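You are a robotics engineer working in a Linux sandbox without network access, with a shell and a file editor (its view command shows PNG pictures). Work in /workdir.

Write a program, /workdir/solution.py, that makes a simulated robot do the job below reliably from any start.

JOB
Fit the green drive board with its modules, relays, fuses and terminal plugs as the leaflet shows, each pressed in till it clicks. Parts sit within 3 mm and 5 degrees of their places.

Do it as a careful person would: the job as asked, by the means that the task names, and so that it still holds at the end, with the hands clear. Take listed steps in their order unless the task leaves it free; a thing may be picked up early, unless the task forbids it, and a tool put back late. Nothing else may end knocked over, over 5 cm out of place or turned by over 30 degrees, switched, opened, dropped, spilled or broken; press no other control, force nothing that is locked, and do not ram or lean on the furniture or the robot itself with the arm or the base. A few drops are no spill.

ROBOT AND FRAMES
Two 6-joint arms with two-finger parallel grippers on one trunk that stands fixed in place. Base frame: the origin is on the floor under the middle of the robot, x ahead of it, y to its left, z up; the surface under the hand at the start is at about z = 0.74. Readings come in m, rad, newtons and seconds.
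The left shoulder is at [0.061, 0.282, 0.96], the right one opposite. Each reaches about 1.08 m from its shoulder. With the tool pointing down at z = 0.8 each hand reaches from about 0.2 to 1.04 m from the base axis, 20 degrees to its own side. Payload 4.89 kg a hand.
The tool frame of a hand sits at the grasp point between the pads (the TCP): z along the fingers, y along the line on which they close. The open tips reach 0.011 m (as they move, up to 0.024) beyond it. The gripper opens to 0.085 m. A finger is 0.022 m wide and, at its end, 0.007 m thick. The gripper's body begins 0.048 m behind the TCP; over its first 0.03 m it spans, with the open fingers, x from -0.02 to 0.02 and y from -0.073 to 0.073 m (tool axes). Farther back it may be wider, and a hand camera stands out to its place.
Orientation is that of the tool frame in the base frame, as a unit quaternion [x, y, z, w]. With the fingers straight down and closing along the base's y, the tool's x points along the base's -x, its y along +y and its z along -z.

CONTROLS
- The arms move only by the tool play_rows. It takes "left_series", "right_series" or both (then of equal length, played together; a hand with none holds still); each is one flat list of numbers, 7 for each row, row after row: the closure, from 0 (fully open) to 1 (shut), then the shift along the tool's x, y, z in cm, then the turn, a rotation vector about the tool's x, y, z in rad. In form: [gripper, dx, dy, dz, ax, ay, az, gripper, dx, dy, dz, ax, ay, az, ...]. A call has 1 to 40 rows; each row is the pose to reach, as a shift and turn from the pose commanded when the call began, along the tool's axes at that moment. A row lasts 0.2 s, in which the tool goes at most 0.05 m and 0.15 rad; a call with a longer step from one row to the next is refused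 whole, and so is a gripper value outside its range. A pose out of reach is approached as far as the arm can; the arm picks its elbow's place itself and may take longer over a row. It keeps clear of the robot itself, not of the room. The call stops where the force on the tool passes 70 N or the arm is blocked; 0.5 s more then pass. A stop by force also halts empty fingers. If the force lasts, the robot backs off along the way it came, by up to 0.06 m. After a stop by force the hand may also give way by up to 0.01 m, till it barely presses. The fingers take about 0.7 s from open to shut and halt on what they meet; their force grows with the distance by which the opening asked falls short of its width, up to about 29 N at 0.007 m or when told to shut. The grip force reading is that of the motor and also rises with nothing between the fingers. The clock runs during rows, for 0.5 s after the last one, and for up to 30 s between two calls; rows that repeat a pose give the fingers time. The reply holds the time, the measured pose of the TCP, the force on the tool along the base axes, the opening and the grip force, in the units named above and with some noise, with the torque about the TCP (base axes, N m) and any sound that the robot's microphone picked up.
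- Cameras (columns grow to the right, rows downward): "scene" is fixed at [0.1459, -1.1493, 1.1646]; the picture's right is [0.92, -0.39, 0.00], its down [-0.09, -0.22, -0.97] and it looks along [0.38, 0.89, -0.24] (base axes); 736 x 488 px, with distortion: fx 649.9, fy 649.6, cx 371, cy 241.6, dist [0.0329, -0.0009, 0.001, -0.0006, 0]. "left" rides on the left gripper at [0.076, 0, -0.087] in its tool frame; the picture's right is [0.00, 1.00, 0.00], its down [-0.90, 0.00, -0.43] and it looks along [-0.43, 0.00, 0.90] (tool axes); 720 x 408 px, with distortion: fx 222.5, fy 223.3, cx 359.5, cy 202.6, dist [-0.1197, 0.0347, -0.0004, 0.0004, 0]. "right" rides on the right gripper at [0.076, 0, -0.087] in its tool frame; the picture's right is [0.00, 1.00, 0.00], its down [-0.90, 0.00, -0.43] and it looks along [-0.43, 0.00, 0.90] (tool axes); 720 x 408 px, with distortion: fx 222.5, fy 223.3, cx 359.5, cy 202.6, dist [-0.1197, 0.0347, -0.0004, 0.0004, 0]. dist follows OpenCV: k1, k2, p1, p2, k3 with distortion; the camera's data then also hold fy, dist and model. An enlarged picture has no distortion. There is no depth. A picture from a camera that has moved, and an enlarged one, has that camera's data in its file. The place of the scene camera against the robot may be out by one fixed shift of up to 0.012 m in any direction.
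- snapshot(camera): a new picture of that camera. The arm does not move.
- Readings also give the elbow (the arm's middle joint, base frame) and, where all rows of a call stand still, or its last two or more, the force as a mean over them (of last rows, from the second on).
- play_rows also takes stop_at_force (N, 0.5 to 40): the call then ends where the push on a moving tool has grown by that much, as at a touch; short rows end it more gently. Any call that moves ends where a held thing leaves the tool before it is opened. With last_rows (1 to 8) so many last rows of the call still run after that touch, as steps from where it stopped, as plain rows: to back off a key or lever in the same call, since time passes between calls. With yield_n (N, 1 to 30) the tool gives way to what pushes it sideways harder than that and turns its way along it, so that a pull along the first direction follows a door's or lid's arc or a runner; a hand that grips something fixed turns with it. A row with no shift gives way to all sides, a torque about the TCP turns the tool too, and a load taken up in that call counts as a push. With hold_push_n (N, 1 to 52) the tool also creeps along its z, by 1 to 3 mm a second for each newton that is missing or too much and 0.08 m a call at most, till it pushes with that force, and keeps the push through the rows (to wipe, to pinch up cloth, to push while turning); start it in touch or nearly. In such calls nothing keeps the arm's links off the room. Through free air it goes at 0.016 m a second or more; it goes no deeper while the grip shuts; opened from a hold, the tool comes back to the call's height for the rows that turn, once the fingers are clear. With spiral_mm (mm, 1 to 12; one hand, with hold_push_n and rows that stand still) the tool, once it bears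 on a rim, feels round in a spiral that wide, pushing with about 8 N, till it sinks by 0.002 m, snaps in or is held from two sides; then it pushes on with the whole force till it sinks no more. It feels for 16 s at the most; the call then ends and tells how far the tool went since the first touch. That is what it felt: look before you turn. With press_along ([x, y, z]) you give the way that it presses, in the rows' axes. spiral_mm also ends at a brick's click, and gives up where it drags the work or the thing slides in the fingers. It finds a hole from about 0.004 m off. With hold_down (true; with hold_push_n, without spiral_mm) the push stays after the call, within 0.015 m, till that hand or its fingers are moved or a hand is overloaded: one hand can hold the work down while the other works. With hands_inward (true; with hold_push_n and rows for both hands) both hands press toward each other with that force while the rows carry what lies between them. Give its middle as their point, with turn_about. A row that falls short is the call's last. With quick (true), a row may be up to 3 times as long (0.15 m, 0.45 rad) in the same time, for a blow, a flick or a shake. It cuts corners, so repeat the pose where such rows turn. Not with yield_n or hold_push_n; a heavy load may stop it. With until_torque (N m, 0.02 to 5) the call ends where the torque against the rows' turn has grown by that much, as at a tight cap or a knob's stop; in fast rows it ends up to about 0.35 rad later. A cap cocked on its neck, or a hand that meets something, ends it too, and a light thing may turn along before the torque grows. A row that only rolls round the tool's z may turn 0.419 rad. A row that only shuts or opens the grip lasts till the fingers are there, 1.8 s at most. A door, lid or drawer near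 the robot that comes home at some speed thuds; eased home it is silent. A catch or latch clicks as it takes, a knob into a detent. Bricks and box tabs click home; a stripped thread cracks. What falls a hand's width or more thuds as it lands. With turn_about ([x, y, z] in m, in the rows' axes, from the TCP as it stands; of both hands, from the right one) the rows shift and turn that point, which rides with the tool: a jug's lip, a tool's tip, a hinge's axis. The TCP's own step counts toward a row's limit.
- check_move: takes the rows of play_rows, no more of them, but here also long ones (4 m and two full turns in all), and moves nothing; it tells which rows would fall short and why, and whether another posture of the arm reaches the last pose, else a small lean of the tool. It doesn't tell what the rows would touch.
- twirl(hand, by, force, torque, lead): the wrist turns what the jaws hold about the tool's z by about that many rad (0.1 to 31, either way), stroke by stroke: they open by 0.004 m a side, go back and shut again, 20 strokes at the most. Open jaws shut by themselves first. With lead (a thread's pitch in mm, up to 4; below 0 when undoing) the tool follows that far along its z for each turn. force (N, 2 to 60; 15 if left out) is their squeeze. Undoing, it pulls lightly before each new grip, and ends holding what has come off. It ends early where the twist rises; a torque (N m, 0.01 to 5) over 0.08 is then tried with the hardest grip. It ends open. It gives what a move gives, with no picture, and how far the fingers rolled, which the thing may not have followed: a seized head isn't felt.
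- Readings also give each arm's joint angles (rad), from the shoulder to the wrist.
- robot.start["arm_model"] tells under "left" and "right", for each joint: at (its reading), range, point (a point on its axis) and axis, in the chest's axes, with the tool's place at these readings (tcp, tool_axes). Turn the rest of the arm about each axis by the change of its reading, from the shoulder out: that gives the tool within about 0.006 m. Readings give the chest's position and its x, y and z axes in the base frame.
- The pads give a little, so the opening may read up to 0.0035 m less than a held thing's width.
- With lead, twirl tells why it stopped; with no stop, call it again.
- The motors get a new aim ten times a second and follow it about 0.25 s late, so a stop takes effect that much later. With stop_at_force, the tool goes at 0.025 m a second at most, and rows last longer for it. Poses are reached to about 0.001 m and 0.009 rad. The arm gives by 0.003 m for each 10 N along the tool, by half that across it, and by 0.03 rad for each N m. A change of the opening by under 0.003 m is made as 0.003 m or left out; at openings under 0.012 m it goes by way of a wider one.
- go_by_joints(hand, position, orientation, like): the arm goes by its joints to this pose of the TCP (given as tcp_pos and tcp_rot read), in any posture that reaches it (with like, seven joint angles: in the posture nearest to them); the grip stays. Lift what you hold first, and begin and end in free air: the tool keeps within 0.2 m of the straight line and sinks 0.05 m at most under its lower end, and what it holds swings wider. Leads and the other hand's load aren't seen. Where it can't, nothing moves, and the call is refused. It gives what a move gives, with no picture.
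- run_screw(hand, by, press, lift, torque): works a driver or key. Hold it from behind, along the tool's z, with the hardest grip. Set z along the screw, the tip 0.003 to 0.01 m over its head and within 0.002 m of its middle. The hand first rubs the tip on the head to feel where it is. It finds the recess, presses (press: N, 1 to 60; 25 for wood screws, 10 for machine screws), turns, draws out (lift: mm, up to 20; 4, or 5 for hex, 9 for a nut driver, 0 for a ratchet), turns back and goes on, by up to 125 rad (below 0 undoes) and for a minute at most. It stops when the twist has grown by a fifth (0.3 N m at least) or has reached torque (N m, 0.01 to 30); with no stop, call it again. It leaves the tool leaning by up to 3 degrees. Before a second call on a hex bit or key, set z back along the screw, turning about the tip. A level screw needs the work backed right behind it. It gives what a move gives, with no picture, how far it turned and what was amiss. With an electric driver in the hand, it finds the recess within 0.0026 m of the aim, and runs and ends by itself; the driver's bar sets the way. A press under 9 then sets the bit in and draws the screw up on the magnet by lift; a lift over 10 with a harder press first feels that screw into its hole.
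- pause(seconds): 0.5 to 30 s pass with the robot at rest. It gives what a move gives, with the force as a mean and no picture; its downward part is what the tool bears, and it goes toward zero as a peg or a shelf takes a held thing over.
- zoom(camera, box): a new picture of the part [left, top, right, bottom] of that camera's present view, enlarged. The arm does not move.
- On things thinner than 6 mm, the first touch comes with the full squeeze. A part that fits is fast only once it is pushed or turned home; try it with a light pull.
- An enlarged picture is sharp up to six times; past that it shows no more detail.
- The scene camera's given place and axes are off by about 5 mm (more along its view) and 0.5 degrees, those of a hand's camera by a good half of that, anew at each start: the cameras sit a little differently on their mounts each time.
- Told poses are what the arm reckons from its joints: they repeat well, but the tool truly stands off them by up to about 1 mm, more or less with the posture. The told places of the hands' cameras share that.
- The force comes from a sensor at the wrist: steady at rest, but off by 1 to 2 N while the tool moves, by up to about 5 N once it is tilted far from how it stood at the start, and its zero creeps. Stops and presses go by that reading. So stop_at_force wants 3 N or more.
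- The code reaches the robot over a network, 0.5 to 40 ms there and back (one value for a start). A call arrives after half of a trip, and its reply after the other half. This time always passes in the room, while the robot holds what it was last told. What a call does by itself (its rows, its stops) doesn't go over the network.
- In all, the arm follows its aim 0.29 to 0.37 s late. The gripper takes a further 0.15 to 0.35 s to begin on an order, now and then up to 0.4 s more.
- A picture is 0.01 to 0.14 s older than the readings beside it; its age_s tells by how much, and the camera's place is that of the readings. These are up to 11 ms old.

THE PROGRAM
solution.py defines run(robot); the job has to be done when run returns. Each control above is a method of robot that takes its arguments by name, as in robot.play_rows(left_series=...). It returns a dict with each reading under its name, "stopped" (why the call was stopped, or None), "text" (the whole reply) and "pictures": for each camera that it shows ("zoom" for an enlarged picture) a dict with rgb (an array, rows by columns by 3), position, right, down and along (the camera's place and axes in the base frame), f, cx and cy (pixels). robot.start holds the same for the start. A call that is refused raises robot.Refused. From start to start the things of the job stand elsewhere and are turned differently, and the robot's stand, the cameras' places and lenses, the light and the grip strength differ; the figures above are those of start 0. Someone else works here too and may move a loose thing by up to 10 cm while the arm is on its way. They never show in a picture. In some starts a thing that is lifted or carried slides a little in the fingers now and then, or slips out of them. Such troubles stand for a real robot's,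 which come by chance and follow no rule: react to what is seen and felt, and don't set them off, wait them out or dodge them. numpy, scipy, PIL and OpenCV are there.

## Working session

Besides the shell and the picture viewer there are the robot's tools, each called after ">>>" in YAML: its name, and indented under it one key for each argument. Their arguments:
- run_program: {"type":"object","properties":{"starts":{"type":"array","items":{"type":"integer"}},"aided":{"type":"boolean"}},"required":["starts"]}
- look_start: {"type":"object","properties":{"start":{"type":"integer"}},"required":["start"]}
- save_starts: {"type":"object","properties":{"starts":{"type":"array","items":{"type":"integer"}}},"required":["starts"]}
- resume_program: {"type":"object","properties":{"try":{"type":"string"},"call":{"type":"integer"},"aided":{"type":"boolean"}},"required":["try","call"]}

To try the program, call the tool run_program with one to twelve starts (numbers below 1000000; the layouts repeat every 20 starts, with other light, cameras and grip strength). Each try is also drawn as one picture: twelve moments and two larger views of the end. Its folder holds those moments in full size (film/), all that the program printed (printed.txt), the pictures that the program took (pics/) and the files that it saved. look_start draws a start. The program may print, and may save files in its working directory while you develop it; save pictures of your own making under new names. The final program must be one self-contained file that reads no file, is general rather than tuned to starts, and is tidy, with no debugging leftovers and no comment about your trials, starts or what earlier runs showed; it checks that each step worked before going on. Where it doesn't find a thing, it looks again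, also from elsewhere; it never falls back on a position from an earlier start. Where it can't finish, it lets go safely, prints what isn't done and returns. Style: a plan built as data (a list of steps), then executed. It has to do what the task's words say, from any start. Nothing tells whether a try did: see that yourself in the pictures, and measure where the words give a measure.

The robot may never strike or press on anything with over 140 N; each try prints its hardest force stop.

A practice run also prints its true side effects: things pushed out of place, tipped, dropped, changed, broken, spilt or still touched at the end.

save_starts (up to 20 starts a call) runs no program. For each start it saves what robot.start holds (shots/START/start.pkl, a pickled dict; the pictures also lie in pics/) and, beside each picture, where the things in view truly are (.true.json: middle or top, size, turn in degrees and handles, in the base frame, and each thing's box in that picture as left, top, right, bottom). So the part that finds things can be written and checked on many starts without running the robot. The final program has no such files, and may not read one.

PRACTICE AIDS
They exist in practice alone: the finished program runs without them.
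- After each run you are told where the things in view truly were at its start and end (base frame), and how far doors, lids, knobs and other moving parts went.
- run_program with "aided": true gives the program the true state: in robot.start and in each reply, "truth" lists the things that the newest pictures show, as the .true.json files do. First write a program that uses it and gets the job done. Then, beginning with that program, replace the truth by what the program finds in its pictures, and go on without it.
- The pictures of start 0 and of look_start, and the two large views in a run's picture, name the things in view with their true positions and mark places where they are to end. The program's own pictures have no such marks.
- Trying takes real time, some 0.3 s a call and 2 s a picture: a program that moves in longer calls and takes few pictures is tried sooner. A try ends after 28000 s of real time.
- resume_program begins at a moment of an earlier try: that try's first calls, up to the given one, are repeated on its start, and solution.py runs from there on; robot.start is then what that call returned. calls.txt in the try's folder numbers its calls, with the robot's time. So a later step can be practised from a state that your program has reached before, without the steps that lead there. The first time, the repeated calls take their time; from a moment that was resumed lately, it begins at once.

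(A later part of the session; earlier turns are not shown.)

```bash
cd /workdir && cat src/p9_job.py
```

```text
# ---------------------------------------------------------------- the job

SURVEY = [(x, y) for y in (0.22, -0.28) for x in (0.76, 0.58, 0.38)]  # where the cameras look down from
SURVEY_HEIGHT = 1.053
ATTEMPTS = 14  # moves and mishaps allowed for one part
PRESS_FORCES = (28, 40)
ARM_GIVE = 0.6 * MM  # for each newton, at the most
FEELERS = (0.0, 0.0, 1.5 * MM, -1.5 * MM)  # how far to the side a part is offered to its place, try by try


def convincing(fit):
    return fit.edges > 0.4 and fit.colour > 0.2


def sure(fit):
    return fit.edges > 0.58 and fit.colour > 0.2


def best(fits):
    return max(fits, key=lambda fit: fit.score)


class Job:
    def __init__(self, robot):
        self.arms = [Arm(robot, "right"), Arm(robot, "left")]  # the one at work comes first
        self.board = Fixture("board", Shape(bare_board(), BOARD_GRAIN))
        self.stand = Fixture("fuse stand", STAND)
        self.map = self.survey_views = None
        self.hints = {}  # for each kind of part, the poses in which one was seen, the likeliest first
        self.board_views = []  # (arm, board's pose, view): the board as it should look
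        self.board_in_doubt = False
        self.fitted = []  # the steps that are done
        self.grasp = None  # of the part that the hand has closed on
        self.failed_grasps = []

    # ------------------------------------------------------------ getting to know the bench

    @property
    def known(self):
        return [fixture.thing for fixture in (self.board, self.stand) if fixture.frame is not None]

    def heights(self, margins=MARGINS[0]):
        return self.map.heights(self.known, margins) if self.map else np.zeros(MAP_SIZE, "f4")

    def use(self, arm):
        """Parks the other arm."""
        if arm is not self.arms[0]:
            self.arms.reverse()
        other = self.arms[1]
        if norm(other.tool[:3, 3] - other.park[:3, 3]) > 0.02:
            other.travel(other.park, self.heights())
        return arm

    def look(self, target, size, distance=0.2, slant=radians(10), turned=0.0, sight=radians(10), arms=None, load=None):
        """Brings a camera over the target and takes a picture."""
        heights = self.heights()
        for arm in arms or sorted(self.arms, key=lambda arm: -arm.sign * target[1] - 0.15 * (arm is self.arms[0])):
            tool = arm.viewpoint(target, heights, distance, slant, np.clip(arm.azimuth, -1.5, 1.5) + turned, sight)
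            if tool is not None:
                self.use(arm).travel(tool, heights, load)
                return arm.photo(target, size)
        raise Trouble("no camera can be brought there")

    def survey(self, shift=0.0):
        """Pictures of the whole bench from above."""
        views = []
        for arm in sorted(self.arms, key=lambda arm: -arm.sign):
            if self.map:
                self.use(arm)
            for x, y in SURVEY:
                if y * arm.sign > 0:
                    tool = pose(DOWN, (x + arm.mount[0, 3] - shift, y - shift * arm.sign, SURVEY_HEIGHT))
                    arm.follow(path(arm.sign, arm.tool, shifted(arm.tool, Z * max(0.0, SURVEY_HEIGHT - arm.tool[2, 3]))) or [])
                    arm.follow(path(arm.sign, arm.tool, tool))
                    views.append(arm.photo(np.array([x - shift + 0.07, y - shift * arm.sign, TABLE]), 0.44))
        self.survey_views, self.hints = views, {}

    def sightings(self, views, shape, count, wanted=None, rests=None):
        """Fits of the shape at the strongest spots of its colours in the views, the best first."""
        found = sorted(((strength, place, view) for view in views
                        for strength, place in spots(view, shape, shape.centre_of_mass[2], wanted)),
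                       key=lambda spot: -spot[0] / sqrt(1 + 4 * norm(spot[1][:2] - spot[2].eye[:2])))
        places, fits = [], []
        for _, place, view in found:
            if len(fits) < count and all(norm(place - other) > shape.radius for other in places):
                places.append(place)
                fits.append(search_bench([view], shape, place, 0.012 + 0.35 * shape.radius, rests))
        return sorted(fits, key=lambda fit: -fit.score)

    def on_bench(self, points):
        """Which points are neither on the board nor among the tall things."""
        local = abs(apply(inverse(self.board.frame), points))
        return ((local[..., 0] > 0.112) | (local[..., 1] > 0.076)) & (self.map.tall[cells(points)] == 0)

    def find_board(self):
        for shift in (0.0, 0.05, -0.04):
            self.survey(shift)
            if not self.map:
                for arm in self.arms:
                    arm.camera.gains = white_balance([view.rgb for view in self.survey_views if view.camera is arm.camera])
            fits = self.sightings(self.survey_views, self.board.shape, 3, rests=[np.eye(4)])
            if fits and fits[0].colour > 0.5:
                self.board.frame = pose(turn(atan2(fits[0].frame[1, 0], fits[0].frame[0, 0]) * Z), (*fits[0].frame[:2, 3], TABLE))
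                return
        raise Trouble("the board is not to be seen")

    def calibrate(self, arm):
        """Looks at the board from four sides to learn how the arm's camera really sits."""
        shape = self.board.shape
        for _ in range(3):
            views, frames = [], []
            for azimuth, slant in ((-1.9, 22), (-0.6, 10), (0.6, 10), (1.9, 22)):
                views.append(self.look(apply(self.board.frame, shape.middle), 0.25, 0.24, radians(slant),
                                       azimuth - np.clip(arm.azimuth, -1.5, 1.5), radians(slant), [arm]))
                frames.append(self.track(self.board, views[-1], freedom=UNCALIBRATED))
            for _ in range(3):
                frames = [refine([view], shape, frame, UNCALIBRATED, (3, 2, 1.5, 1, 1, 0.7)) for view, frame in zip(views, frames)]
                frames = [calibrate(views, shape, frames)] * len(views)
            if graded([Patch(view, shape, frames[0][:3, 3], 0) for view in views], frames[0]).edges > 0.68:
                self.board.frame = frames[0]
                return
            arm.camera.offset = np.eye(4)
        raise Trouble(f"the {arm.side} camera's pictures of the board do not agree")

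    def prepare(self):
        self.find_board()
        first_seen = self.board.frame
        self.map = Map(self.survey_views, self.known)
        for arm in list(self.arms):
            self.calibrate(arm)
        stands = self.sightings(self.survey_views, STAND, 3, self.on_bench, [np.eye(4)])
        if stands and convincing(stands[0]):
            self.stand.frame = stands[0].frame
        self.map = Map(self.survey_views, [(self.board.shape, first_seen)] + self.known[1:])

    def track(self, fixture, view, screens=(), freedom=ON_BENCH):
        """Brings the fixture's pose up to date from a view, also if it has been moved; gives the pose."""
        fit = search_near([view], fixture.shape, fixture.frame, 0.015, freedom, screens)
        if not sure(fit):
            moved = [search_near([view], fixture.shape, other.frame, 0.006, freedom, screens)
                     for other in self.sightings([view], fixture.shape, 2, rests=[np.eye(4)])]
            fit = best([fit] + moved)
        if not (convincing(fit) and fit.colour > 0.4):
            raise Moved(fixture)
        fixture.frame = fit.frame
        return fit.frame

    def recover(self, fixture, load=None, screens=lambda view: ()):
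        """Looks for a fixture that is no longer where it was, from higher up and from several sides."""
        for turned in (0.0, 1.5, -3.0):
            view = self.look(fixture.frame[:3, 3], 0.45, 0.33, turned=turned, arms=self.arms[:1], load=load)
            with suppress(Moved):
                return self.track(fixture, view, screens(view))
        raise Trouble(f"the {fixture.name} is not to be seen")

    def view_board(self):
        """Takes two pictures of the whole board and keeps them for comparison."""
        arm, views = self.arms[0], []
        arm.open()
        for _ in range(4):
            before = self.board.frame
            across = atan2(before[1, 1], before[0, 1]) - np.clip(arm.azimuth, -1.5, 1.5)
            turned, slant = ((across + pi / 2) % pi - pi / 2, 10) if not views else (-1.4 * np.sign(arm.azimuth), 30)
            view = self.look(apply(before, self.board.shape.middle), 0.25, 0.26, radians(slant), turned, radians(12), [arm])
            try:
                self.track(self.board, view)
            except Moved:
                self.recover(self.board)
            views = views + [view] if norm(self.board.frame[:3, 3] - before[:3, 3]) < 0.01 else []
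            if len(views) == 2:
                self.map.update(views, self.known)
                self.board_views = [(arm, self.board.frame, view) for view in views]
                return
        raise Trouble("the board does not stay in place")

    # ------------------------------------------------------------ finding a part

    def find(self, kind):
        """The pose of a loose part of this kind, from two close looks."""
        shape = PARTS[kind]
        for shift in (None, 0.0, 0.05, -0.04):
            if shift is not None:
                self.survey(shift)
                self.board_in_doubt = True
            if kind not in self.hints:
                self.hints[kind] = [fit.frame for fit in self.sightings(self.survey_views, shape, 6, self.on_bench) if fit.edges > 0.25]
            if self.board_in_doubt:
                frame = self.find_on_board(shape)
                if frame is not None:
                    return frame
                self.board_in_doubt = False
            while self.hints[kind]:
                frame = self.inspect(shape, self.hints[kind].pop(0))
                if frame is not None:
                    return frame
        raise Stuck("no such part is to be found")

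    def inspect(self, shape, hint):
        """Looks closely at the hinted pose, and around it if the part is not there."""
        screens, expected = self.known, apply(hint, shape.middle)
        first = self.look(expected, 0.24)
        fits = [search_near([first], shape, hint, 0.008, ON_BENCH, screens)]
        if not sure(fits[0]):
            fits += self.sightings([first], shape, 3, self.on_bench)
        guess = best(fits)
        if guess.colour < 0.15:
            return None
        place = apply(guess.frame, shape.middle)
        views = [first, self.second_look(place)]
        fit = search_near(views, shape, guess.frame, 0.006, ON_BENCH, screens)
        other = search_bench(views, shape, place, 0.012, screens=screens)
        fit = other if other.score > 1.05 * fit.score else fit
        if not sure(fit):
            other = search_anyhow(views, shape, place, 0.02, screens)
            fit = other if other.score > 1.1 * fit.score else fit
        if not convincing(fit):
            return None
        self.map.update(views[:1], self.known, [(shape, fit.frame)])
        return fit.frame

    def second_look(self, place, slant=33):
        arm = self.arms[0]
        return self.look(place, 0.1, 0.23, radians(slant), -1.2 * np.sign(arm.azimuth), radians(18), [arm])

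    def find_on_board(self, shape):
        """Compares the board with how it looked, and gives the pose of a part that has come to lie on it."""
        views = []
        for arm, frame, earlier in self.board_views:
            self.use(arm).travel(earlier.tool, self.heights())
            views.append(arm.photo(apply(frame, self.board.shape.middle), 0.25))
            with suppress(Moved):
                if norm(self.track(self.board, views[-1])[:3, 3] - frame[:3, 3]) < 2 * MM:
                    views[-1].before = earlier

        def near_board(points):
            return (abs(apply(inverse(self.board.frame), points))[..., :2] < (0.135, 0.1)).all(-1)

        def is_fitted(frame):
            middle = apply(inverse(self.board.frame) @ frame, shape.middle)
            return any(norm(apply(seat(step), PARTS[step.kind].middle) - middle) < 0.01 for step in self.fitted)

        screens = self.known
        for _, place in spots(views[0], shape, DECK * MM + 0.012, near_board)[:3]:
            fit = search_anyhow(views, shape, place, 0.026, screens)
            if fit.edges > 0.22 and fit.colour > 0.1 and not is_fitted(fit.frame):
                place = apply(fit.frame, shape.middle)
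                close = [self.look(place, 0.1, arms=self.arms[:1]), self.second_look(place, 28)]
                fit = search_near(close + views, shape, fit.frame, 0.004, FREE, screens)
                if fit.edges > 0.35:
                    return fit.frame
        return None

    # ------------------------------------------------------------ moving a part

    def planner(self, step, margins=MARGINS[0]):
        return Planner(step, self.arms, self.board, self.stand, self.heights(margins))

    def glance(self, arm, shape, frame):
        """The pose of a part under the hand, if it is about where it is expected."""
        middle = apply(frame, shape.middle)
        fit = search_near([arm.photo(middle, 0.07)], shape, frame, 0.003, AS_KNOWN, self.known)
        return fit.frame if fit.edges > 0.35 and norm(apply(fit.frame, shape.middle) - middle) < 4 * MM else None

    def pick(self, planner, move, frame):
        """Takes hold of the part; gives the grasp as it came out."""
        arm, grasp = self.use(move.arm), move.grasp
        arm.open(grasp.width + move.gap)
        arm.travel(arm.aloft(frame @ grasp.tool, arm.width), planner.heights)
        frame = self.glance(arm, planner.shape, frame)
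        if frame is None:
            raise Trouble("the part is not where it was")
        self.failed_grasps.append(grasp)
        goal = frame @ grasp.tool
        arm.settle(shifted(goal, Z * (arm.tool[2, 3] - goal[2, 3])))
        if arm.feel(goal, 4 * MM, GUARD_FORCE)["stopped"] and arm.tool[2, 3] > goal[2, 3] + 1.5 * MM:
            raise Trouble("the fingers met something on the way down")
        if arm.tool[2, 3] > goal[2, 3] + 0.5 * MM:
            arm.feel(goal, MM, GUARD_FORCE)
        arm.shut()
        if abs(arm.width - grasp.width) > 3 * MM:
            arm.open(grasp.width + move.gap)
            raise Trouble("the fingers did not close on the part as expected")
        self.failed_grasps.pop()
        drift = inverse(arm.tool) @ goal
        return Grasp(grasp.tool @ inverse(pose(position=drift[:3, 3] * (1, 0, 1))), grasp.width)

    def measure_hold(self, arm, shape, grasp):
        """The grasp as the camera shows it now, for the part may have slid in the fingers."""
        frame, axes = arm.tool @ inverse(grasp.tool), arm.tool[:3, :3]
        middle = apply(frame, shape.middle)
        view = arm.photo(middle, 2.6 * shape.radius)
        still = refine([view], shape, frame, STILL_IN_HAND, (1.2, 1, 0.8, 0.6, 0.5), axes=axes)
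        fit = graded([Patch(view, shape, middle, 0)], still)
        if fit.edges < 0.62:
            frames = [shape.centred(turn(angle * axes[:, 1]) @ frame[:3, :3], middle - Z * drop)
                      for angle in steps(0.6, 0.1) for drop in np.arange(-2, 16, 2) * MM]
            shifts = grid(steps(3 * MM, shape.grain), steps(2.5 * MM, shape.grain), [0]) @ axes.T
            slid = search([view], shape, frames, shifts, SLID_IN_HAND, axes=axes, keep=4)
            fit = slid if slid.score > fit.score + 0.1 * abs(fit.score) else fit
        if fit.edges < 0.3:
            raise Trouble("the part does not sit in the fingers as it should")
        return Grasp(inverse(fit.frame) @ arm.tool, arm.width if abs(arm.width - grasp.width) > 2 * MM else grasp.width)

    def look_under(self, step, move):
        """Looks past the held part at its place, and brings fixture and map up to date."""
        def held(view):
            return [(PARTS[step.kind], view.tool @ inverse(move.grasp.tool))]

        view = move.arm.photo(apply(move.fixture.frame, move.place[:3, 3]), 0.15)
        try:
            if move.fixture is not BARE_BENCH:
                self.track(move.fixture, view, held(view))
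            self.map.update([view], self.known, held=held(view))
        except Moved:
            self.recover(move.fixture, load_of(PARTS[step.kind], move.grasp), held)

    def bring(self, step, move):
        """Carries the part over its place, and looks at hold and place; gives the Move as it then stands."""
        arm, shape = move.arm, PARTS[step.kind]
        for _ in range(5):
            load = load_of(shape, move.grasp)
            arm.travel(arm.aloft(move.tool, arm.width, load), self.heights(), load)
            self.grasp = self.measure_hold(arm, shape, move.grasp)
            move = move._replace(grasp=self.grasp)
            self.look_under(step, move)
            gaps = (self.planner(step, margins).gap_at(move) for margins in MARGINS)
            move = move._replace(gap=next(filter(None, gaps), 0))
            if not move.gap:
                move = self.planner(step).move_from_hand(arm, self.grasp)
                if move is None:
                    break
            elif norm(move.tool[:2, 3] - arm.tool[:2, 3]) < 0.012 and angle_between(move.tool, arm.tool) < 0.12:
                return move
        raise Trouble("there is no room to set the part down as it is held")

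    def lower(self, move, aside):
        """Brings the part straight down to just above its place; gives the tool's pose for the place."""
        arm, above = move.arm, (6 if move.fixture is BARE_BENCH else 13) * MM
        goal = shifted(move.tool, aside * unit(np.cross(move.tool[:3, 1], Z)))
        arm.settle(shifted(goal, Z * (arm.tool[2, 3] - goal[2, 3])), MM)
        if arm.feel(shifted(goal, Z * above), 5 * MM, GUARD_FORCE)["stopped"]:
            return None
        arm.settle(shifted(goal, Z * above), 0.2 * MM)
        return goal

    def release(self, move):
        move.arm.open(move.grasp.width + move.gap)
        self.grasp = None
        move.arm.rise(0.05)

    def set_down(self, step, move, goal):
        """Sets the part on the bench or into the stand; says whether it went down all the way."""
        move.arm.feel(shifted(goal, -6 * MM * Z), 1.5 * MM, 3)
        if move.arm.tool[2, 3] > goal[2, 3] + 4 * MM and move.fixture is self.stand:
            return False
        self.hints[step.kind].insert(0, move.fixture.frame @ move.place)
        self.release(move)
        return True

    def press(self, move, goal):
        """Presses the part into its socket and lets go of it if it went home; says whether it did."""
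        for force in PRESS_FORCES:
            clicked = "snap" in move.arm.feel(shifted(goal, -Z * (force * ARM_GIVE + 3 * MM)), 1.5 * MM, force)["text"]
            left = move.arm.tool[2, 3] - goal[2, 3]
            if clicked or left > 6 * MM:
                break
        if clicked or left < 1.5 * MM:
            self.release(move)
        return self.grasp is None

    def in_socket(self, step, frame):
        """The pose of the part straight over its seat, if that is about where it stands; else None."""
        for half in half_turns(PARTS[step.kind]):
            place = self.board.frame @ seat(step) @ half
            off = frame[:3, 3] - place[:3, 3]
            if norm(off[:2]) < 3 * MM and off[2] < 6 * MM and angle_between(frame, place) < radians(9):
                return shifted(place, Z * max(0.0, off[2]))
        return None

    def advance(self, step):
        """Finds the part and makes one move with it; says whether it is now fitted."""
        frame = self.find(step.kind)
        started = self.in_socket(step, frame)
        frame = frame if started is None else started
        self.hints[step.kind].insert(0, frame)
        for margins in MARGINS:
            planner = self.planner(step, margins)
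            move = planner.first_move(frame, failed=self.failed_grasps)
            if move:
                break
        else:
            raise Trouble("no hand can get at the part")
        self.grasp = self.pick(planner, move, frame)
        self.hints[step.kind].pop(0)
        move = move._replace(grasp=self.grasp)
        if started is not None and move.fixture is self.board:
            if self.press(move, shifted(move.arm.tool, Z * (move.tool[2, 3] - move.arm.tool[2, 3]))):
                return True
        for aside in FEELERS:
            move.arm.rise(0.02)
            move = self.bring(step, move)
            goal = self.lower(move, aside)
            if goal is None:
                continue
            if move.fixture is not self.board:
                if self.set_down(step, move, goal):
                    return False
            elif self.press(move, goal):
                return self.check_seat(step, move)
        raise Trouble(f"the part does not go into its place in the {move.fixture.name}")

    def check_seat(self, step, move):
        """Looks whether the part has stayed in its socket."""
        seen = self.glance(move.arm, PARTS[step.kind], self.board.frame @ move.place)
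        self.board_in_doubt = seen is None or self.in_socket(step, seen) is None
        return not self.board_in_doubt

    def let_go(self, step):
        """Sets down what the hand holds, on a free spot if it can, and lifts the open hand clear."""
        arm, shape = self.arms[0], PARTS[step.kind]
        if self.grasp:
            with suppress(Trouble):
                arm.rise(0.02)
                move = arm.holding and self.planner(step).move_from_hand(arm, self.grasp, bench_only=True)
                if move:
                    load = load_of(shape, self.grasp)
                    arm.travel(arm.aloft(move.tool, arm.width, load), self.heights(), load)
            with suppress(Trouble):
                for _ in range(3):
                    if not arm.holding or arm.feel(shifted(arm.tool, -0.1 * Z), 3 * MM, 3)["stopped"]:
                        break
            below = arm.tool @ inverse(self.grasp.tool)
            self.hints[step.kind].insert(0, shifted(below, Z * (TABLE - apply(below, shape.corners)[:, 2].min())))
            self.grasp, self.board_in_doubt = None, norm(below[:2, 3] - self.board.frame[:2, 3]) < 0.2
        if arm.closure:
            arm.open(min(arm.width + GAPS[1], OPENING))
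        arm.rise(max(0.01, arm.aloft(arm.tool, arm.width)[2, 3] - arm.tool[2, 3]))

    def fit(self, step):
        """Moves the step's part until it is fitted, and takes it into the model of the board."""
        self.failed_grasps = []
        for _ in range(ATTEMPTS):
            try:
                self.arms[0].open()
                if self.advance(step):
                    self.fitted.append(step)
                    solids = self.board.shape.solids + PARTS[step.kind].solids_at(seat(step))
                    self.board.shape, self.board_in_doubt = Shape(solids, BOARD_GRAIN), False
                    return
            except Trouble as trouble:
                print(f"{step.name}: {trouble}")
                with suppress(Trouble):
                    self.let_go(step)
        raise Stuck("too many attempts failed")

    def finish(self):
        for arm in self.arms:
            with suppress(Trouble):
                arm.open()
                arm.travel(arm.park, self.heights())


def run(robot):
    job = Job(robot)
    try:
        job.prepare()
        for step in PLAN:
            with suppress(Trouble):
                job.view_board()
            job.fit(step)
            print(f"fitted: {step.name}")
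    except (Trouble, Stuck) as trouble:
        print(f"stopped, as {trouble}; not fitted: {', '.join(step.name for step in PLAN if step not in job.fitted)}")
    job.finish()
```

```bash
cd /workdir && cat src/p5_map.py src/p6_grasps.py src/p7_arm.py src/p8_planning.py
```

```text
# ---------------------------------------------------------------- the map of the bench

MAP_CORNER, MAP_SIZE = np.array([0.15, -0.75]), (1150, 1400)  # cells of 1 mm, rows along x
CLUTTER_HEIGHT, BULK_HEIGHT, LEAFLET_HEIGHT, LEAFLET_SLOPE = 38 * MM, 0.12, 0.28, 2.0
CLEARANCE = 1.2 * MM
MARGINS = ((2, 1.5 * MM), (0, 0.7 * MM), (-3, 0.0))  # kept from clutter (in cells) and from known things, widest first


def cells(points):
    index = np.round((points[..., :2] - MAP_CORNER) / MM).astype(int)
    return np.clip(index[..., 0], 0, MAP_SIZE[0] - 1), np.clip(index[..., 1], 0, MAP_SIZE[1] - 1)


def distance_from(mask):
    return cv2.distanceTransform((~mask).astype("u1"), cv2.DIST_L2, 5) * MM


def run_lengths(mask):
    """How far each cell lies behind the near edge of its patch."""
    count = np.cumsum(mask, axis=0, dtype="f4")
    return (count - np.maximum.accumulate(np.where(mask, 0, count), axis=0)) * MM


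def stamp(heights, shape, frame, margin):
    """Raises the heights to the top of the shape, widened by margin."""
    for solid, faces in zip(shape.solids, shape.faces):
        corners = apply(frame, np.vstack([solid.lower, solid.upper]))[:, :2] / MM
        extra = (solid.radius + margin) / MM
        xs, ys = (np.arange(np.ceil(low - extra), high + extra) * MM for low, high in zip(corners.min(0), corners.max(0)))
        points, normals = grid(xs, ys), faces[:, :3] @ frame[:3, :3].T
        room = faces[:, 3] + normals @ frame[:3, 3] + margin * norm(normals[:, :2]) - points @ normals[:, :2].T
        rising = normals[:, 2] >= 0
        top = (room[:, rising] / (normals[rising, 2] + 1e-9)).min(1)
        inside = top > (room[:, ~rising] / normals[~rising, 2]).max(1)
        where = cells(points[inside])
        heights[where] = np.maximum(heights[where], top[inside] - TABLE)


def clear(heights, points, clearance=CLEARANCE):
    return (points[:, 2] - TABLE - heights[cells(points)]).min() > clearance


class Map:
    """Where the bench is bare, and how high things stand elsewhere.

    What is neither bare nor a known thing, given as (shape, frame), is clutter; wide clutter is
    taller, and the deep patches at the back are the leaflets, which lean away from their feet.
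    """

    def __init__(self, views, known):
        self.clutter, self.tape = np.ones(MAP_SIZE, bool), np.zeros(MAP_SIZE, "u1")
        self.find_tape(views)
        self.update(views, known)
        _, areas, sizes, _ = cv2.connectedComponentsWithStats(cv2.erode((~self.clutter).astype("u1"), disc(4)))
        bench = distance_from(areas == 1 + sizes[1:, cv2.CC_STAT_AREA].argmax()) < 5 * MM
        bulk = ~bench & (distance_from(distance_from(bench) > 0.028) < 0.036)
        depth = run_lengths(bulk)
        leaflets = (depth + run_lengths(bulk[::-1])[::-1] > 0.12) & (np.arange(MAP_SIZE[0]) > MAP_SIZE[0] * 0.4)[:, None]
        tall = np.where(leaflets, np.minimum(LEAFLET_SLOPE * depth, LEAFLET_HEIGHT), BULK_HEIGHT * bulk)
        self.tall = cv2.dilate(tall.astype("f4"), np.ones((7, 7)))

    def find_tape(self, views):
        """The marking tape is flat, so it counts as bare bench."""
        yellow = np.zeros(MAP_SIZE, "u1")
        for view in views:
            points = ground(view, MM)
            rgb, seen = view.sample(points, MM)
            yellow[cells(points[seen & (matches(tone_numbers(rgb), "tape") > 0.8)])] = 1
        lines = cv2.HoughLines(cv2.erode(yellow, disc(3)), 1, 0.004, 200)
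        if lines is not None:
            distance, angle = lines[0, 0]
            rows, columns = np.ogrid[:MAP_SIZE[0], :MAP_SIZE[1]]
            self.tape[abs(columns * cos(angle) + rows * sin(angle) - distance) < 13] = 1

    def update(self, views, known, own=(), held=()):
        """Takes in views of one moment. What the own things cover counts as bare, what the held cover as unseen."""
        looked, bare = np.zeros((2, *MAP_SIZE), bool)
        for view in views:
            points = ground(view, MM)
            rgb, seen = view.sample(points, MM)
            numbers, pixels = tone_numbers(rgb), view.project(points).astype("f4")

            def covered(things, margin):
                masks = [view.silhouette(*thing, margin * view.focal / norm(thing[1][:3, 3] - view.eye)) for thing in things]
                return cv2.remap(np.max(masks, axis=0), pixels, None, cv2.INTER_NEAREST) > 0 if masks else False

            tape = (matches(numbers, "tape") > 0.3) & (self.tape[cells(points)] > 0)
            plain = (matches(numbers, "bench") > 0.3) | tape | covered(own, 4 * MM)
            plain = cv2.morphologyEx(plain.astype("u1"), cv2.MORPH_CLOSE, disc(2)) > 0
            seen &= ~np.array(covered([*known, *held], 3 * MM))
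            looked[cells(points[seen])] = True
            bare[cells(points[seen & plain])] = True
        footprints = np.zeros(MAP_SIZE, "f4")
        for thing in known:
            stamp(footprints, *thing, 8 * MM)
        self.clutter = np.where(looked, ~bare, self.clutter) & (footprints == 0)

    def heights(self, things, margins):
        """The height over the bench of each cell."""
        growth, margin = margins
        clutter = (cv2.dilate if growth > 0 else cv2.erode)(self.clutter.astype("u1"), disc(abs(growth)))
        heights = np.maximum(self.tall, clutter * np.float32(CLUTTER_HEIGHT))
        for thing in things:
            stamp(heights, *thing, margin)
        return heights


# ---------------------------------------------------------------- grasps

Grasp = namedtuple("Grasp", "tool width")  # tool: the tool's pose in the part's frame
PAD_HALF_WIDTH, PIN_LENGTH = 11 * MM, 7 * MM


def grip_faces(shape, closing):
    """The part as the pads see it: points across it, its two surfaces there, and where both are flat."""
    flat = grid(steps(shape.radius, MM), steps(shape.radius, MM))
    points = shape.middle + flat @ np.array([np.cross(closing, Z), Z])
    is_round = np.array([len(solid.lower) > 4 for solid in shape.solids])
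    surfaces, good = [], points[:, 2] > PIN_LENGTH
    for side in (10.0, -10.0):
        eye = shape.middle + side * closing
        hits = shape.cast(eye, points - eye)
        surfaces.append(eye @ closing - side * hits.min(1))
        good &= ~is_round[hits.argmin(1)]
    met = np.isfinite(surfaces).all(0)
    return points[met], surfaces[0][met], surfaces[1][met], good[met]


@lru_cache(maxsize=2)
def grasps(shape):
    """All pinches across the part's x or y: arrays of tool poses, widths, and how firm they are (in mm)."""
    found, centre = [], shape.centre_of_mass
    asides, depths = grid(steps(10.5 * MM, 1.5 * MM), np.arange(-7, 17, 1.25) * MM).T
    for closing in (X, Y):
        points, high, low, good = grip_faces(shape, closing)
        for angle in np.arange(72) * pi / 36:
            z = turn(angle * closing) @ -Z
            x = np.cross(closing, z)
            plane = (points - centre) @ np.c_[x, z]
            inside = np.minimum(PAD_HALF_WIDTH - abs(plane[:, 0] - asides[:, None]), depths[:, None] - plane[:, 1])
            top, bottom = np.where(inside > -MM, high, -1).max(1), np.where(inside > -MM, low, 1).min(1)
            touch = (inside > 0) & good & (high > top[:, None] - 0.3 * MM) & (low < bottom[:, None] + 0.3 * MM)
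            share = touch / np.maximum(touch.sum(1, keepdims=True), 1)
            spread = np.sqrt(np.maximum(share @ np.sum(plane ** 2, 1) - np.sum((share @ plane) ** 2, 1), 0))
            overlap, between = (inside * touch).max(1), (top + bottom) / 2
            contact = share @ points + np.outer(between - shape.middle @ closing, closing)
            swallowed = ((depths[:, None] - plane[:, 1]) * touch).max(1)
            firmness = (np.minimum(overlap, 9 * MM) + 0.5 * np.minimum(spread, 7 * MM) + 0.2 * np.minimum(swallowed, 18 * MM)
                        - 0.25 * norm(contact[:, :2]) - 0.1 * abs(contact[:, 2] - centre[2]) - 0.05 * (abs(asides) + depths)) / MM
            holds = (overlap > 2.5 * MM) & (spread > 2.5 * MM)
            widths = (top - bottom)[holds]
            for flip in (1, -1):
                tools = np.tile(pose(np.c_[flip * x, flip * closing, z]), (len(widths), 1, 1))
                tools[:, :3, 3] = centre + np.c_[asides[holds], between[holds] - centre @ closing,
                                                 depths[holds] - tip_length(widths)] @ np.array([x, closing, z])
                found.append((tools, widths, firmness[holds]))
    return [np.concatenate(column) for column in zip(*found)]


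def ease(shape, frame, tools, widths, most_lean):
    """How handy each grasp is with the part in this pose: upright and well above the bench. -inf if useless."""
    up = np.einsum("j,njk->nk", frame[2, :3], tools[:, :3, :3])
    tcp = apply(frame, tools[:, :3, 3])[:, 2]
    pads = tcp + up[:, 2] * tip_length(widths) - abs(up[:, 0]) * PAD_HALF_WIDTH - abs(up[:, 1]) * (widths / 2 + 10 * MM)
    lowest = np.minimum(pads, tcp + (up.astype("f4") @ HAND_CORNERS.T.astype("f4")).min(1))
    lean = np.arccos(np.clip(-up[:, 2], -1, 1))
    room = np.minimum(lowest - apply(frame, shape.corners)[:, 2].min(), 3.5 * MM)
    merit = room / MM - 4 * lean * (1 + lean) - 12 * abs(up[:, 1])
    return np.where((lowest - TABLE > CLEARANCE) & (lean < most_lean) & (abs(up[:, 1]) < 0.75), merit, -np.inf)


# ---------------------------------------------------------------- moving and looking

TRAVEL_HEIGHT = 0.068  # all that travels stays this far over the bench: above the tallest fitted part
GAPS = (12 * MM, 7 * MM, 4.5 * MM)  # how much wider than a part the fingers open, as there is room
GUARD_FORCE = 5


class Arm:
    def __init__(self, robot, side):
        self.robot, self.side, self.sign = robot, side, 1 if side == "left" else -1
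        self.closure, self.camera, self.lens = 0.0, Camera(), robot.start["pictures"][side]
        self.read(robot.start)
        self.mount = inverse(self.tool) @ camera_frame(self.lens)
        self.park = pose(DOWN, (0.4, 0.6 * self.sign, 1.08))

    def read(self, reply):
        self.tool = pose(Rotation.from_quat(reply[self.side + "_tcp_rot"]).as_matrix(), reply[self.side + "_tcp_pos"])
        self.width = reply[self.side + "_gripper_width"]

    @property
    def holding(self):
        return self.closure == 1 and self.width > 3 * MM

    def play(self, poses, **options):
        rows = []
        for tool in poses:
            row = inverse(self.tool) @ tool
            rows += [self.closure, *row[:3, 3] * 100, *rotation_vector(row[:3, :3])]
        was_holding = self.holding
        try:
            reply = self.robot.play_rows(**{self.side + "_series": [float(x) for x in rows]}, **options)
        except self.robot.Refused as refusal:
            raise Trouble(f"a move was refused ({refusal})") from None
        self.read(reply)
        if was_holding and self.width <= 3 * MM:
            raise Trouble("the part slipped out of the fingers")
        return reply

    def open(self, width=OPENING):
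        self.closure = max(0.0, 1 - width / OPENING)
        self.play([self.tool])

    def shut(self):
        self.closure = 1.0
        self.play([self.tool])

    def follow(self, poses):
        """Goes through the poses in free air."""
        for k in range(0, len(poses), 22):
            stretch = poses[k:k + 22]
            reply = self.play(stretch + stretch[-1:] * 2)
            if reply["stopped"] or norm(self.tool[:3, 3] - stretch[-1][:3, 3]) > 0.012 \
                    or angle_between(self.tool, stretch[-1]) > 0.03:
                raise Trouble(f"the {self.side} arm did not get there ({reply['stopped'] or 'it fell short'})")

    def settle(self, goal, within=0.4 * MM):
        """Takes out what is left of the way to a pose close by."""
        for _ in range(3):
            if norm(self.tool[:3, 3] - goal[:3, 3]) > within or angle_between(self.tool, goal) > 0.004:
                self.follow(self.line(goal, 0.01))

    def line(self, goal, pitch):
        way, twist = goal[:3, 3] - self.tool[:3, 3], rotation_vector(goal[:3, :3] @ self.tool[:3, :3].T)
        count = min(int(max(norm(way) / pitch, norm(twist) / 0.1)) + 1, 39)
        return [pose(turn(twist * k / count) @ self.tool[:3, :3], self.tool[:3, 3] + way * k / count)
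                for k in range(1, count + 1)]

    def feel(self, goal, pitch, force):
        """Goes straight toward the pose until it pushes with this force; gives the reply."""
        return self.play(self.line(goal, pitch) + [goal], stop_at_force=force)

    def rise(self, by):
        """Goes straight up as far as it can reach, by this much at most."""
        ups = [shifted(self.tool, Z * by * share) for share in (1, 0.7, 0.4)]
        self.follow(self.line(next((up for up in ups if joints(self.sign, up) is not None), ups[-1]), 0.012))

    def fits(self, tool, width, heights, clearance=CLEARANCE, load=None):
        """Whether the arm reaches the pose, with hand, wrist and load (points in the tool's frame) clear."""
        q = joints(self.sign, tool)
        return (q is not None and clear(heights, apply(tool, gripper_points(round(width / MM))), clearance)
                and clear(heights, wrist_points(self.sign, tool, q), clearance)
                and (load is None or clear(heights, apply(tool, load), clearance)))

    def aloft(self, tool, width, load=None):
        """The pose, raised if need be till hand and load are at travelling height."""
        points = gripper_points(round(width / MM))
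        lowest = apply(tool, points if load is None else np.vstack([points, load]))[:, 2].min()
        return shifted(tool, Z * max(0.0, TABLE + TRAVEL_HEIGHT - lowest))

    def travel(self, goal, heights, load=None):
        """Goes up as far as needed, across, and down to a pose in free air."""
        hub = pose(DOWN, (0.55, 0.22 * self.sign, TABLE))
        for vias, extra in product(([], [hub]), (0, 0.012, 0.025, 0.05, 0.1, 0.16, 0.24)):
            stops = [self.aloft(tool, self.width, load) for tool in (self.tool, *vias, goal)]
            level = min(stop[2, 3] for stop in stops) + extra
            stops = [self.tool] + [shifted(stop, Z * max(0.0, level - stop[2, 3])) for stop in stops] + [goal]
            legs = [path(self.sign, a, b) for a, b in zip(stops, stops[1:])]
            if None not in legs and all(self.fits(tool, self.width, heights, 6 * MM, load) and
                                        self.aloft(tool, self.width, load)[2, 3] < tool[2, 3] + 4 * MM
                                        for leg in legs[1:-1] for tool in leg):
                return self.follow([tool for leg in legs for tool in leg + leg[-1:] * (len(leg) > 1)])
        raise Trouble(f"the {self.side} arm has no free way")

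    def viewpoint(self, target, heights, distance, slant, azimuth, sight=radians(10)):
        """A free pose from which the camera sees the target, sight off the tool's axis; as near as can be to
        the wanted slant from the vertical and azimuth. None if there is none."""
        options = product(steps(pi, pi / 9)[1:], (0, 0.2, 0.4, 0.6), (0, 0.04))
        for turned, more, farther in sorted(options, key=lambda o: abs(o[0]) + 6 * o[1] + 20 * o[2]):
            axes = turn((azimuth + turned) * Z) @ turn((sight - slant - more) * Y) @ DOWN
            tool = pose(axes, target - axes @ ((distance + farther) * np.array([-sin(sight), 0, cos(sight)]) + self.mount[:3, 3]))
            if self.fits(tool, self.width, heights, 15 * MM) and self.aloft(tool, self.width)[2, 3] == tool[2, 3]:
                return tool
        return None

    @property
    def azimuth(self):
        """The direction in which the camera looks."""
        return atan2(-self.tool[1, 0], -self.tool[0, 0])

    def photo(self, target, size):
        """An enlarged picture around the target that is this high there."""
        lens, local = self.lens, apply(inverse(self.tool @ self.mount @ self.camera.offset), target)
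        matrix = np.array([[lens["f"], 0, lens["cx"]], [0, lens.get("fy", lens["f"]), lens["cy"]], [0, 0, 1]])
        middle = cv2.projectPoints(local[None], np.zeros(3), np.zeros(3), matrix, np.array(lens.get("dist", [])))[0].ravel()
        whole = np.array(lens["rgb"].shape[1::-1])
        half = whole * np.clip(lens["f"] * size / local[2] / whole[1], 1 / 6, 0.8) / 2
        middle = np.clip(middle, half, whole - half)
        reply = self.robot.zoom(camera=self.side, box=[int(round(x)) for x in (*(middle - half), *(middle + half))])
        return View(reply["pictures"]["zoom"], self.camera, self.tool, self.width)


# ---------------------------------------------------------------- choosing the next move of a part

class Fixture:
    """Something in which parts are set, and where it was last seen."""

    def __init__(self, name, shape, frame=None):
        self.name, self.shape, self.frame = name, shape, frame

    @property
    def thing(self):
        return self.shape, self.frame


Goal = namedtuple("Goal", "fixture places")  # places: poses of the part in the fixture's frame, all tilted alike
BARE_BENCH = Fixture("bench", None, np.eye(4))
MOST_LEAN, MOST_LEAN_PRESSING = radians(61), radians(21)


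class Move(namedtuple("Move", "arm grasp gap fixture place")):
    """To take a part with this grasp, the fingers open by gap more, and to bring it to a place of a fixture."""

    @property
    def tool(self):
        return self.fixture.frame @ self.place @ self.grasp.tool


def load_of(shape, grasp):
    """Points of a held part in the tool's frame."""
    return apply(inverse(grasp.tool), shape.corners[::7])


def half_turns(shape):
    """The turns that leave the shape as it is."""
    return [pose(turn(yaw * Z)) for yaw in ((0, pi) if shape.symmetric else (0,))]


class Planner:
    """Finds a grasp and a place that bring a part nearer to its socket: into the socket if it can be done,
    else upright (a fuse into its stand), else as upright as can be, else just to where there is more room."""

    def __init__(self, step, arms, board, stand, heights):
        self.step, self.shape, self.arms = step, PARTS[step.kind], arms
        self.board, self.stand, self.heights = board, stand, heights

    def goals(self, near, up, progress_only=False):
        """The goals for a part near this point, the best first. up: the vertical in the part's frame."""
        turns = half_turns(self.shape)
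        yield Goal(self.board, [seat(self.step) @ half for half in turns])
        if "fuse" in self.step.kind and self.stand.frame is not None and up[2] < 0.95:
            yield Goal(self.stand, [slot @ half for slot in STAND_SLOTS for half in turns])
        spots = self.free_spots(near)
        for rest in sorted(self.shape.rests, key=lambda rest: (-round(rest[2, 2], 1), -rest[2, :3] @ up)):
            if not progress_only or rest[2, 2] > up[2] + 0.2:
                for spot in spots:
                    yield Goal(BARE_BENCH, [pose(turn(yaw * Z), spot) @ rest for yaw in steps(pi, pi / 9)[1:]])

    @cached_property
    def room(self):
        return distance_from(self.heights > 0)

    def free_spots(self, near):
        """A few roomy places on the bench, on the way from near to the board."""
        points = grid(np.arange(0.38, 0.86, 0.015), np.arange(-0.5, 0.45, 0.015), [TABLE])
        room = self.room[cells(points)]
        cost = norm(points - near) + 0.6 * norm(points - self.board.frame[:3, 3]) + 6 * np.maximum(0.075 - room, 0)
        cost[room < 0.04] = np.inf
        spots = []
        while len(spots) < 3 and np.isfinite(cost.min()):
            spots.append(points[cost.argmin()])
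            cost[norm(points - spots[-1]) < 0.1] = np.inf
        return spots

    def gap(self, arm, tool, width, heights):
        """The widest of the gaps with which the open hand fits there, or 0."""
        if not (arm.fits(tool, width + GAPS[-1], heights) and arm.fits(tool, width, self.heights)):
            return 0
        return next(gap for gap in GAPS if arm.fits(tool, width + gap, heights))

    def gap_at(self, move):
        """The gap with which the hand can let go at the end of the move, or 0."""
        spread = apply(move.fixture.frame @ move.place, self.shape.corners)
        taken = move.fixture is BARE_BENCH and self.heights[cells(spread)].max() > 0
        return 0 if taken else self.gap(move.arm, move.tool, move.grasp.width, self.heights)

    def place_for(self, arm, grasp, goal, start, accept):
        """The place of the goal, free and acceptable, to which the arm has the least way from start."""
        here, load, ways = joints(arm.sign, start), load_of(self.shape, grasp), []
        for place in goal.places:
            tool = goal.fixture.frame @ place @ grasp.tool
            there = joints(arm.sign, tool)
            if there is not None and joints(arm.sign, arm.aloft(tool, grasp.width, load)) is not None:
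                ways.append((0 if here is None else norm(there - here), place, tool))
        return next((place for _, place, tool in sorted(ways, key=lambda way: way[0])
                     if self.gap(arm, tool, grasp.width, self.heights) and accept(goal, place)), None)

    def ease_at(self, goal, tools, widths):
        lean = MOST_LEAN_PRESSING if goal.fixture is self.board else MOST_LEAN
        return ease(self.shape, goal.fixture.frame @ goal.places[0], tools, widths, lean)

    def first_move(self, frame, progress_only=False, failed=()):
        """The best Move for a part that rests in this pose, or None. Grasps like the failed ones come last."""
        tools, widths, firmness = grasps(self.shape)
        merit = firmness + ease(self.shape, frame, tools, widths, MOST_LEAN)
        for grasp in failed:
            merit -= 4 * np.maximum(1 - norm((tools - grasp.tool).reshape(-1, 16)) / 0.5, 0)
        usable = np.isfinite(merit)
        tools, widths, merit = tools[usable], widths[usable], merit[usable]
        around = self.heights.copy()
        stamp(around, self.shape, frame, MM)
        known = {}

        @lru_cache(maxsize=None)
        def gap(arm, i):
            tool = frame @ tools[i]
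            return joints(arm.sign, arm.aloft(tool, widths[i])) is not None and self.gap(arm, tool, widths[i], around)

        def leads_on(goal, place):
            if progress_only or goal.fixture is not BARE_BENCH:
                return True
            if place.tobytes() not in known:
                known[place.tobytes()] = self.first_move(place, progress_only=True) is not None
            return known[place.tobytes()]

        for goal in self.goals(frame[:3, 3], frame[2, :3], progress_only):
            total = merit + self.ease_at(goal, tools, widths)
            picks = ((arm, i) for i in np.argsort(-total)[:np.isfinite(total).sum()] for arm in self.arms if gap(arm, i))
            for arm, i in islice(picks, 40 if goal.fixture is BARE_BENCH else None):
                grasp = Grasp(tools[i], widths[i])
                place = self.place_for(arm, grasp, goal, frame @ grasp.tool, leads_on)
                if place is not None:
                    return Move(arm, grasp, gap(arm, i), goal.fixture, place)
        return None

    def move_from_hand(self, arm, grasp, bench_only=False):
        """The best Move for a part that is already held, or None."""
        for goal in self.goals(arm.tool[:3, 3], np.zeros(3)):
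            if (goal.fixture is BARE_BENCH or not bench_only) and \
                    np.isfinite(self.ease_at(goal, grasp.tool[None], np.array([grasp.width]))[0]):
                place = self.place_for(arm, grasp, goal, arm.tool, lambda *_: True)
                if place is not None:
                    return Move(arm, grasp, 0, goal.fixture, place)
        return None
```

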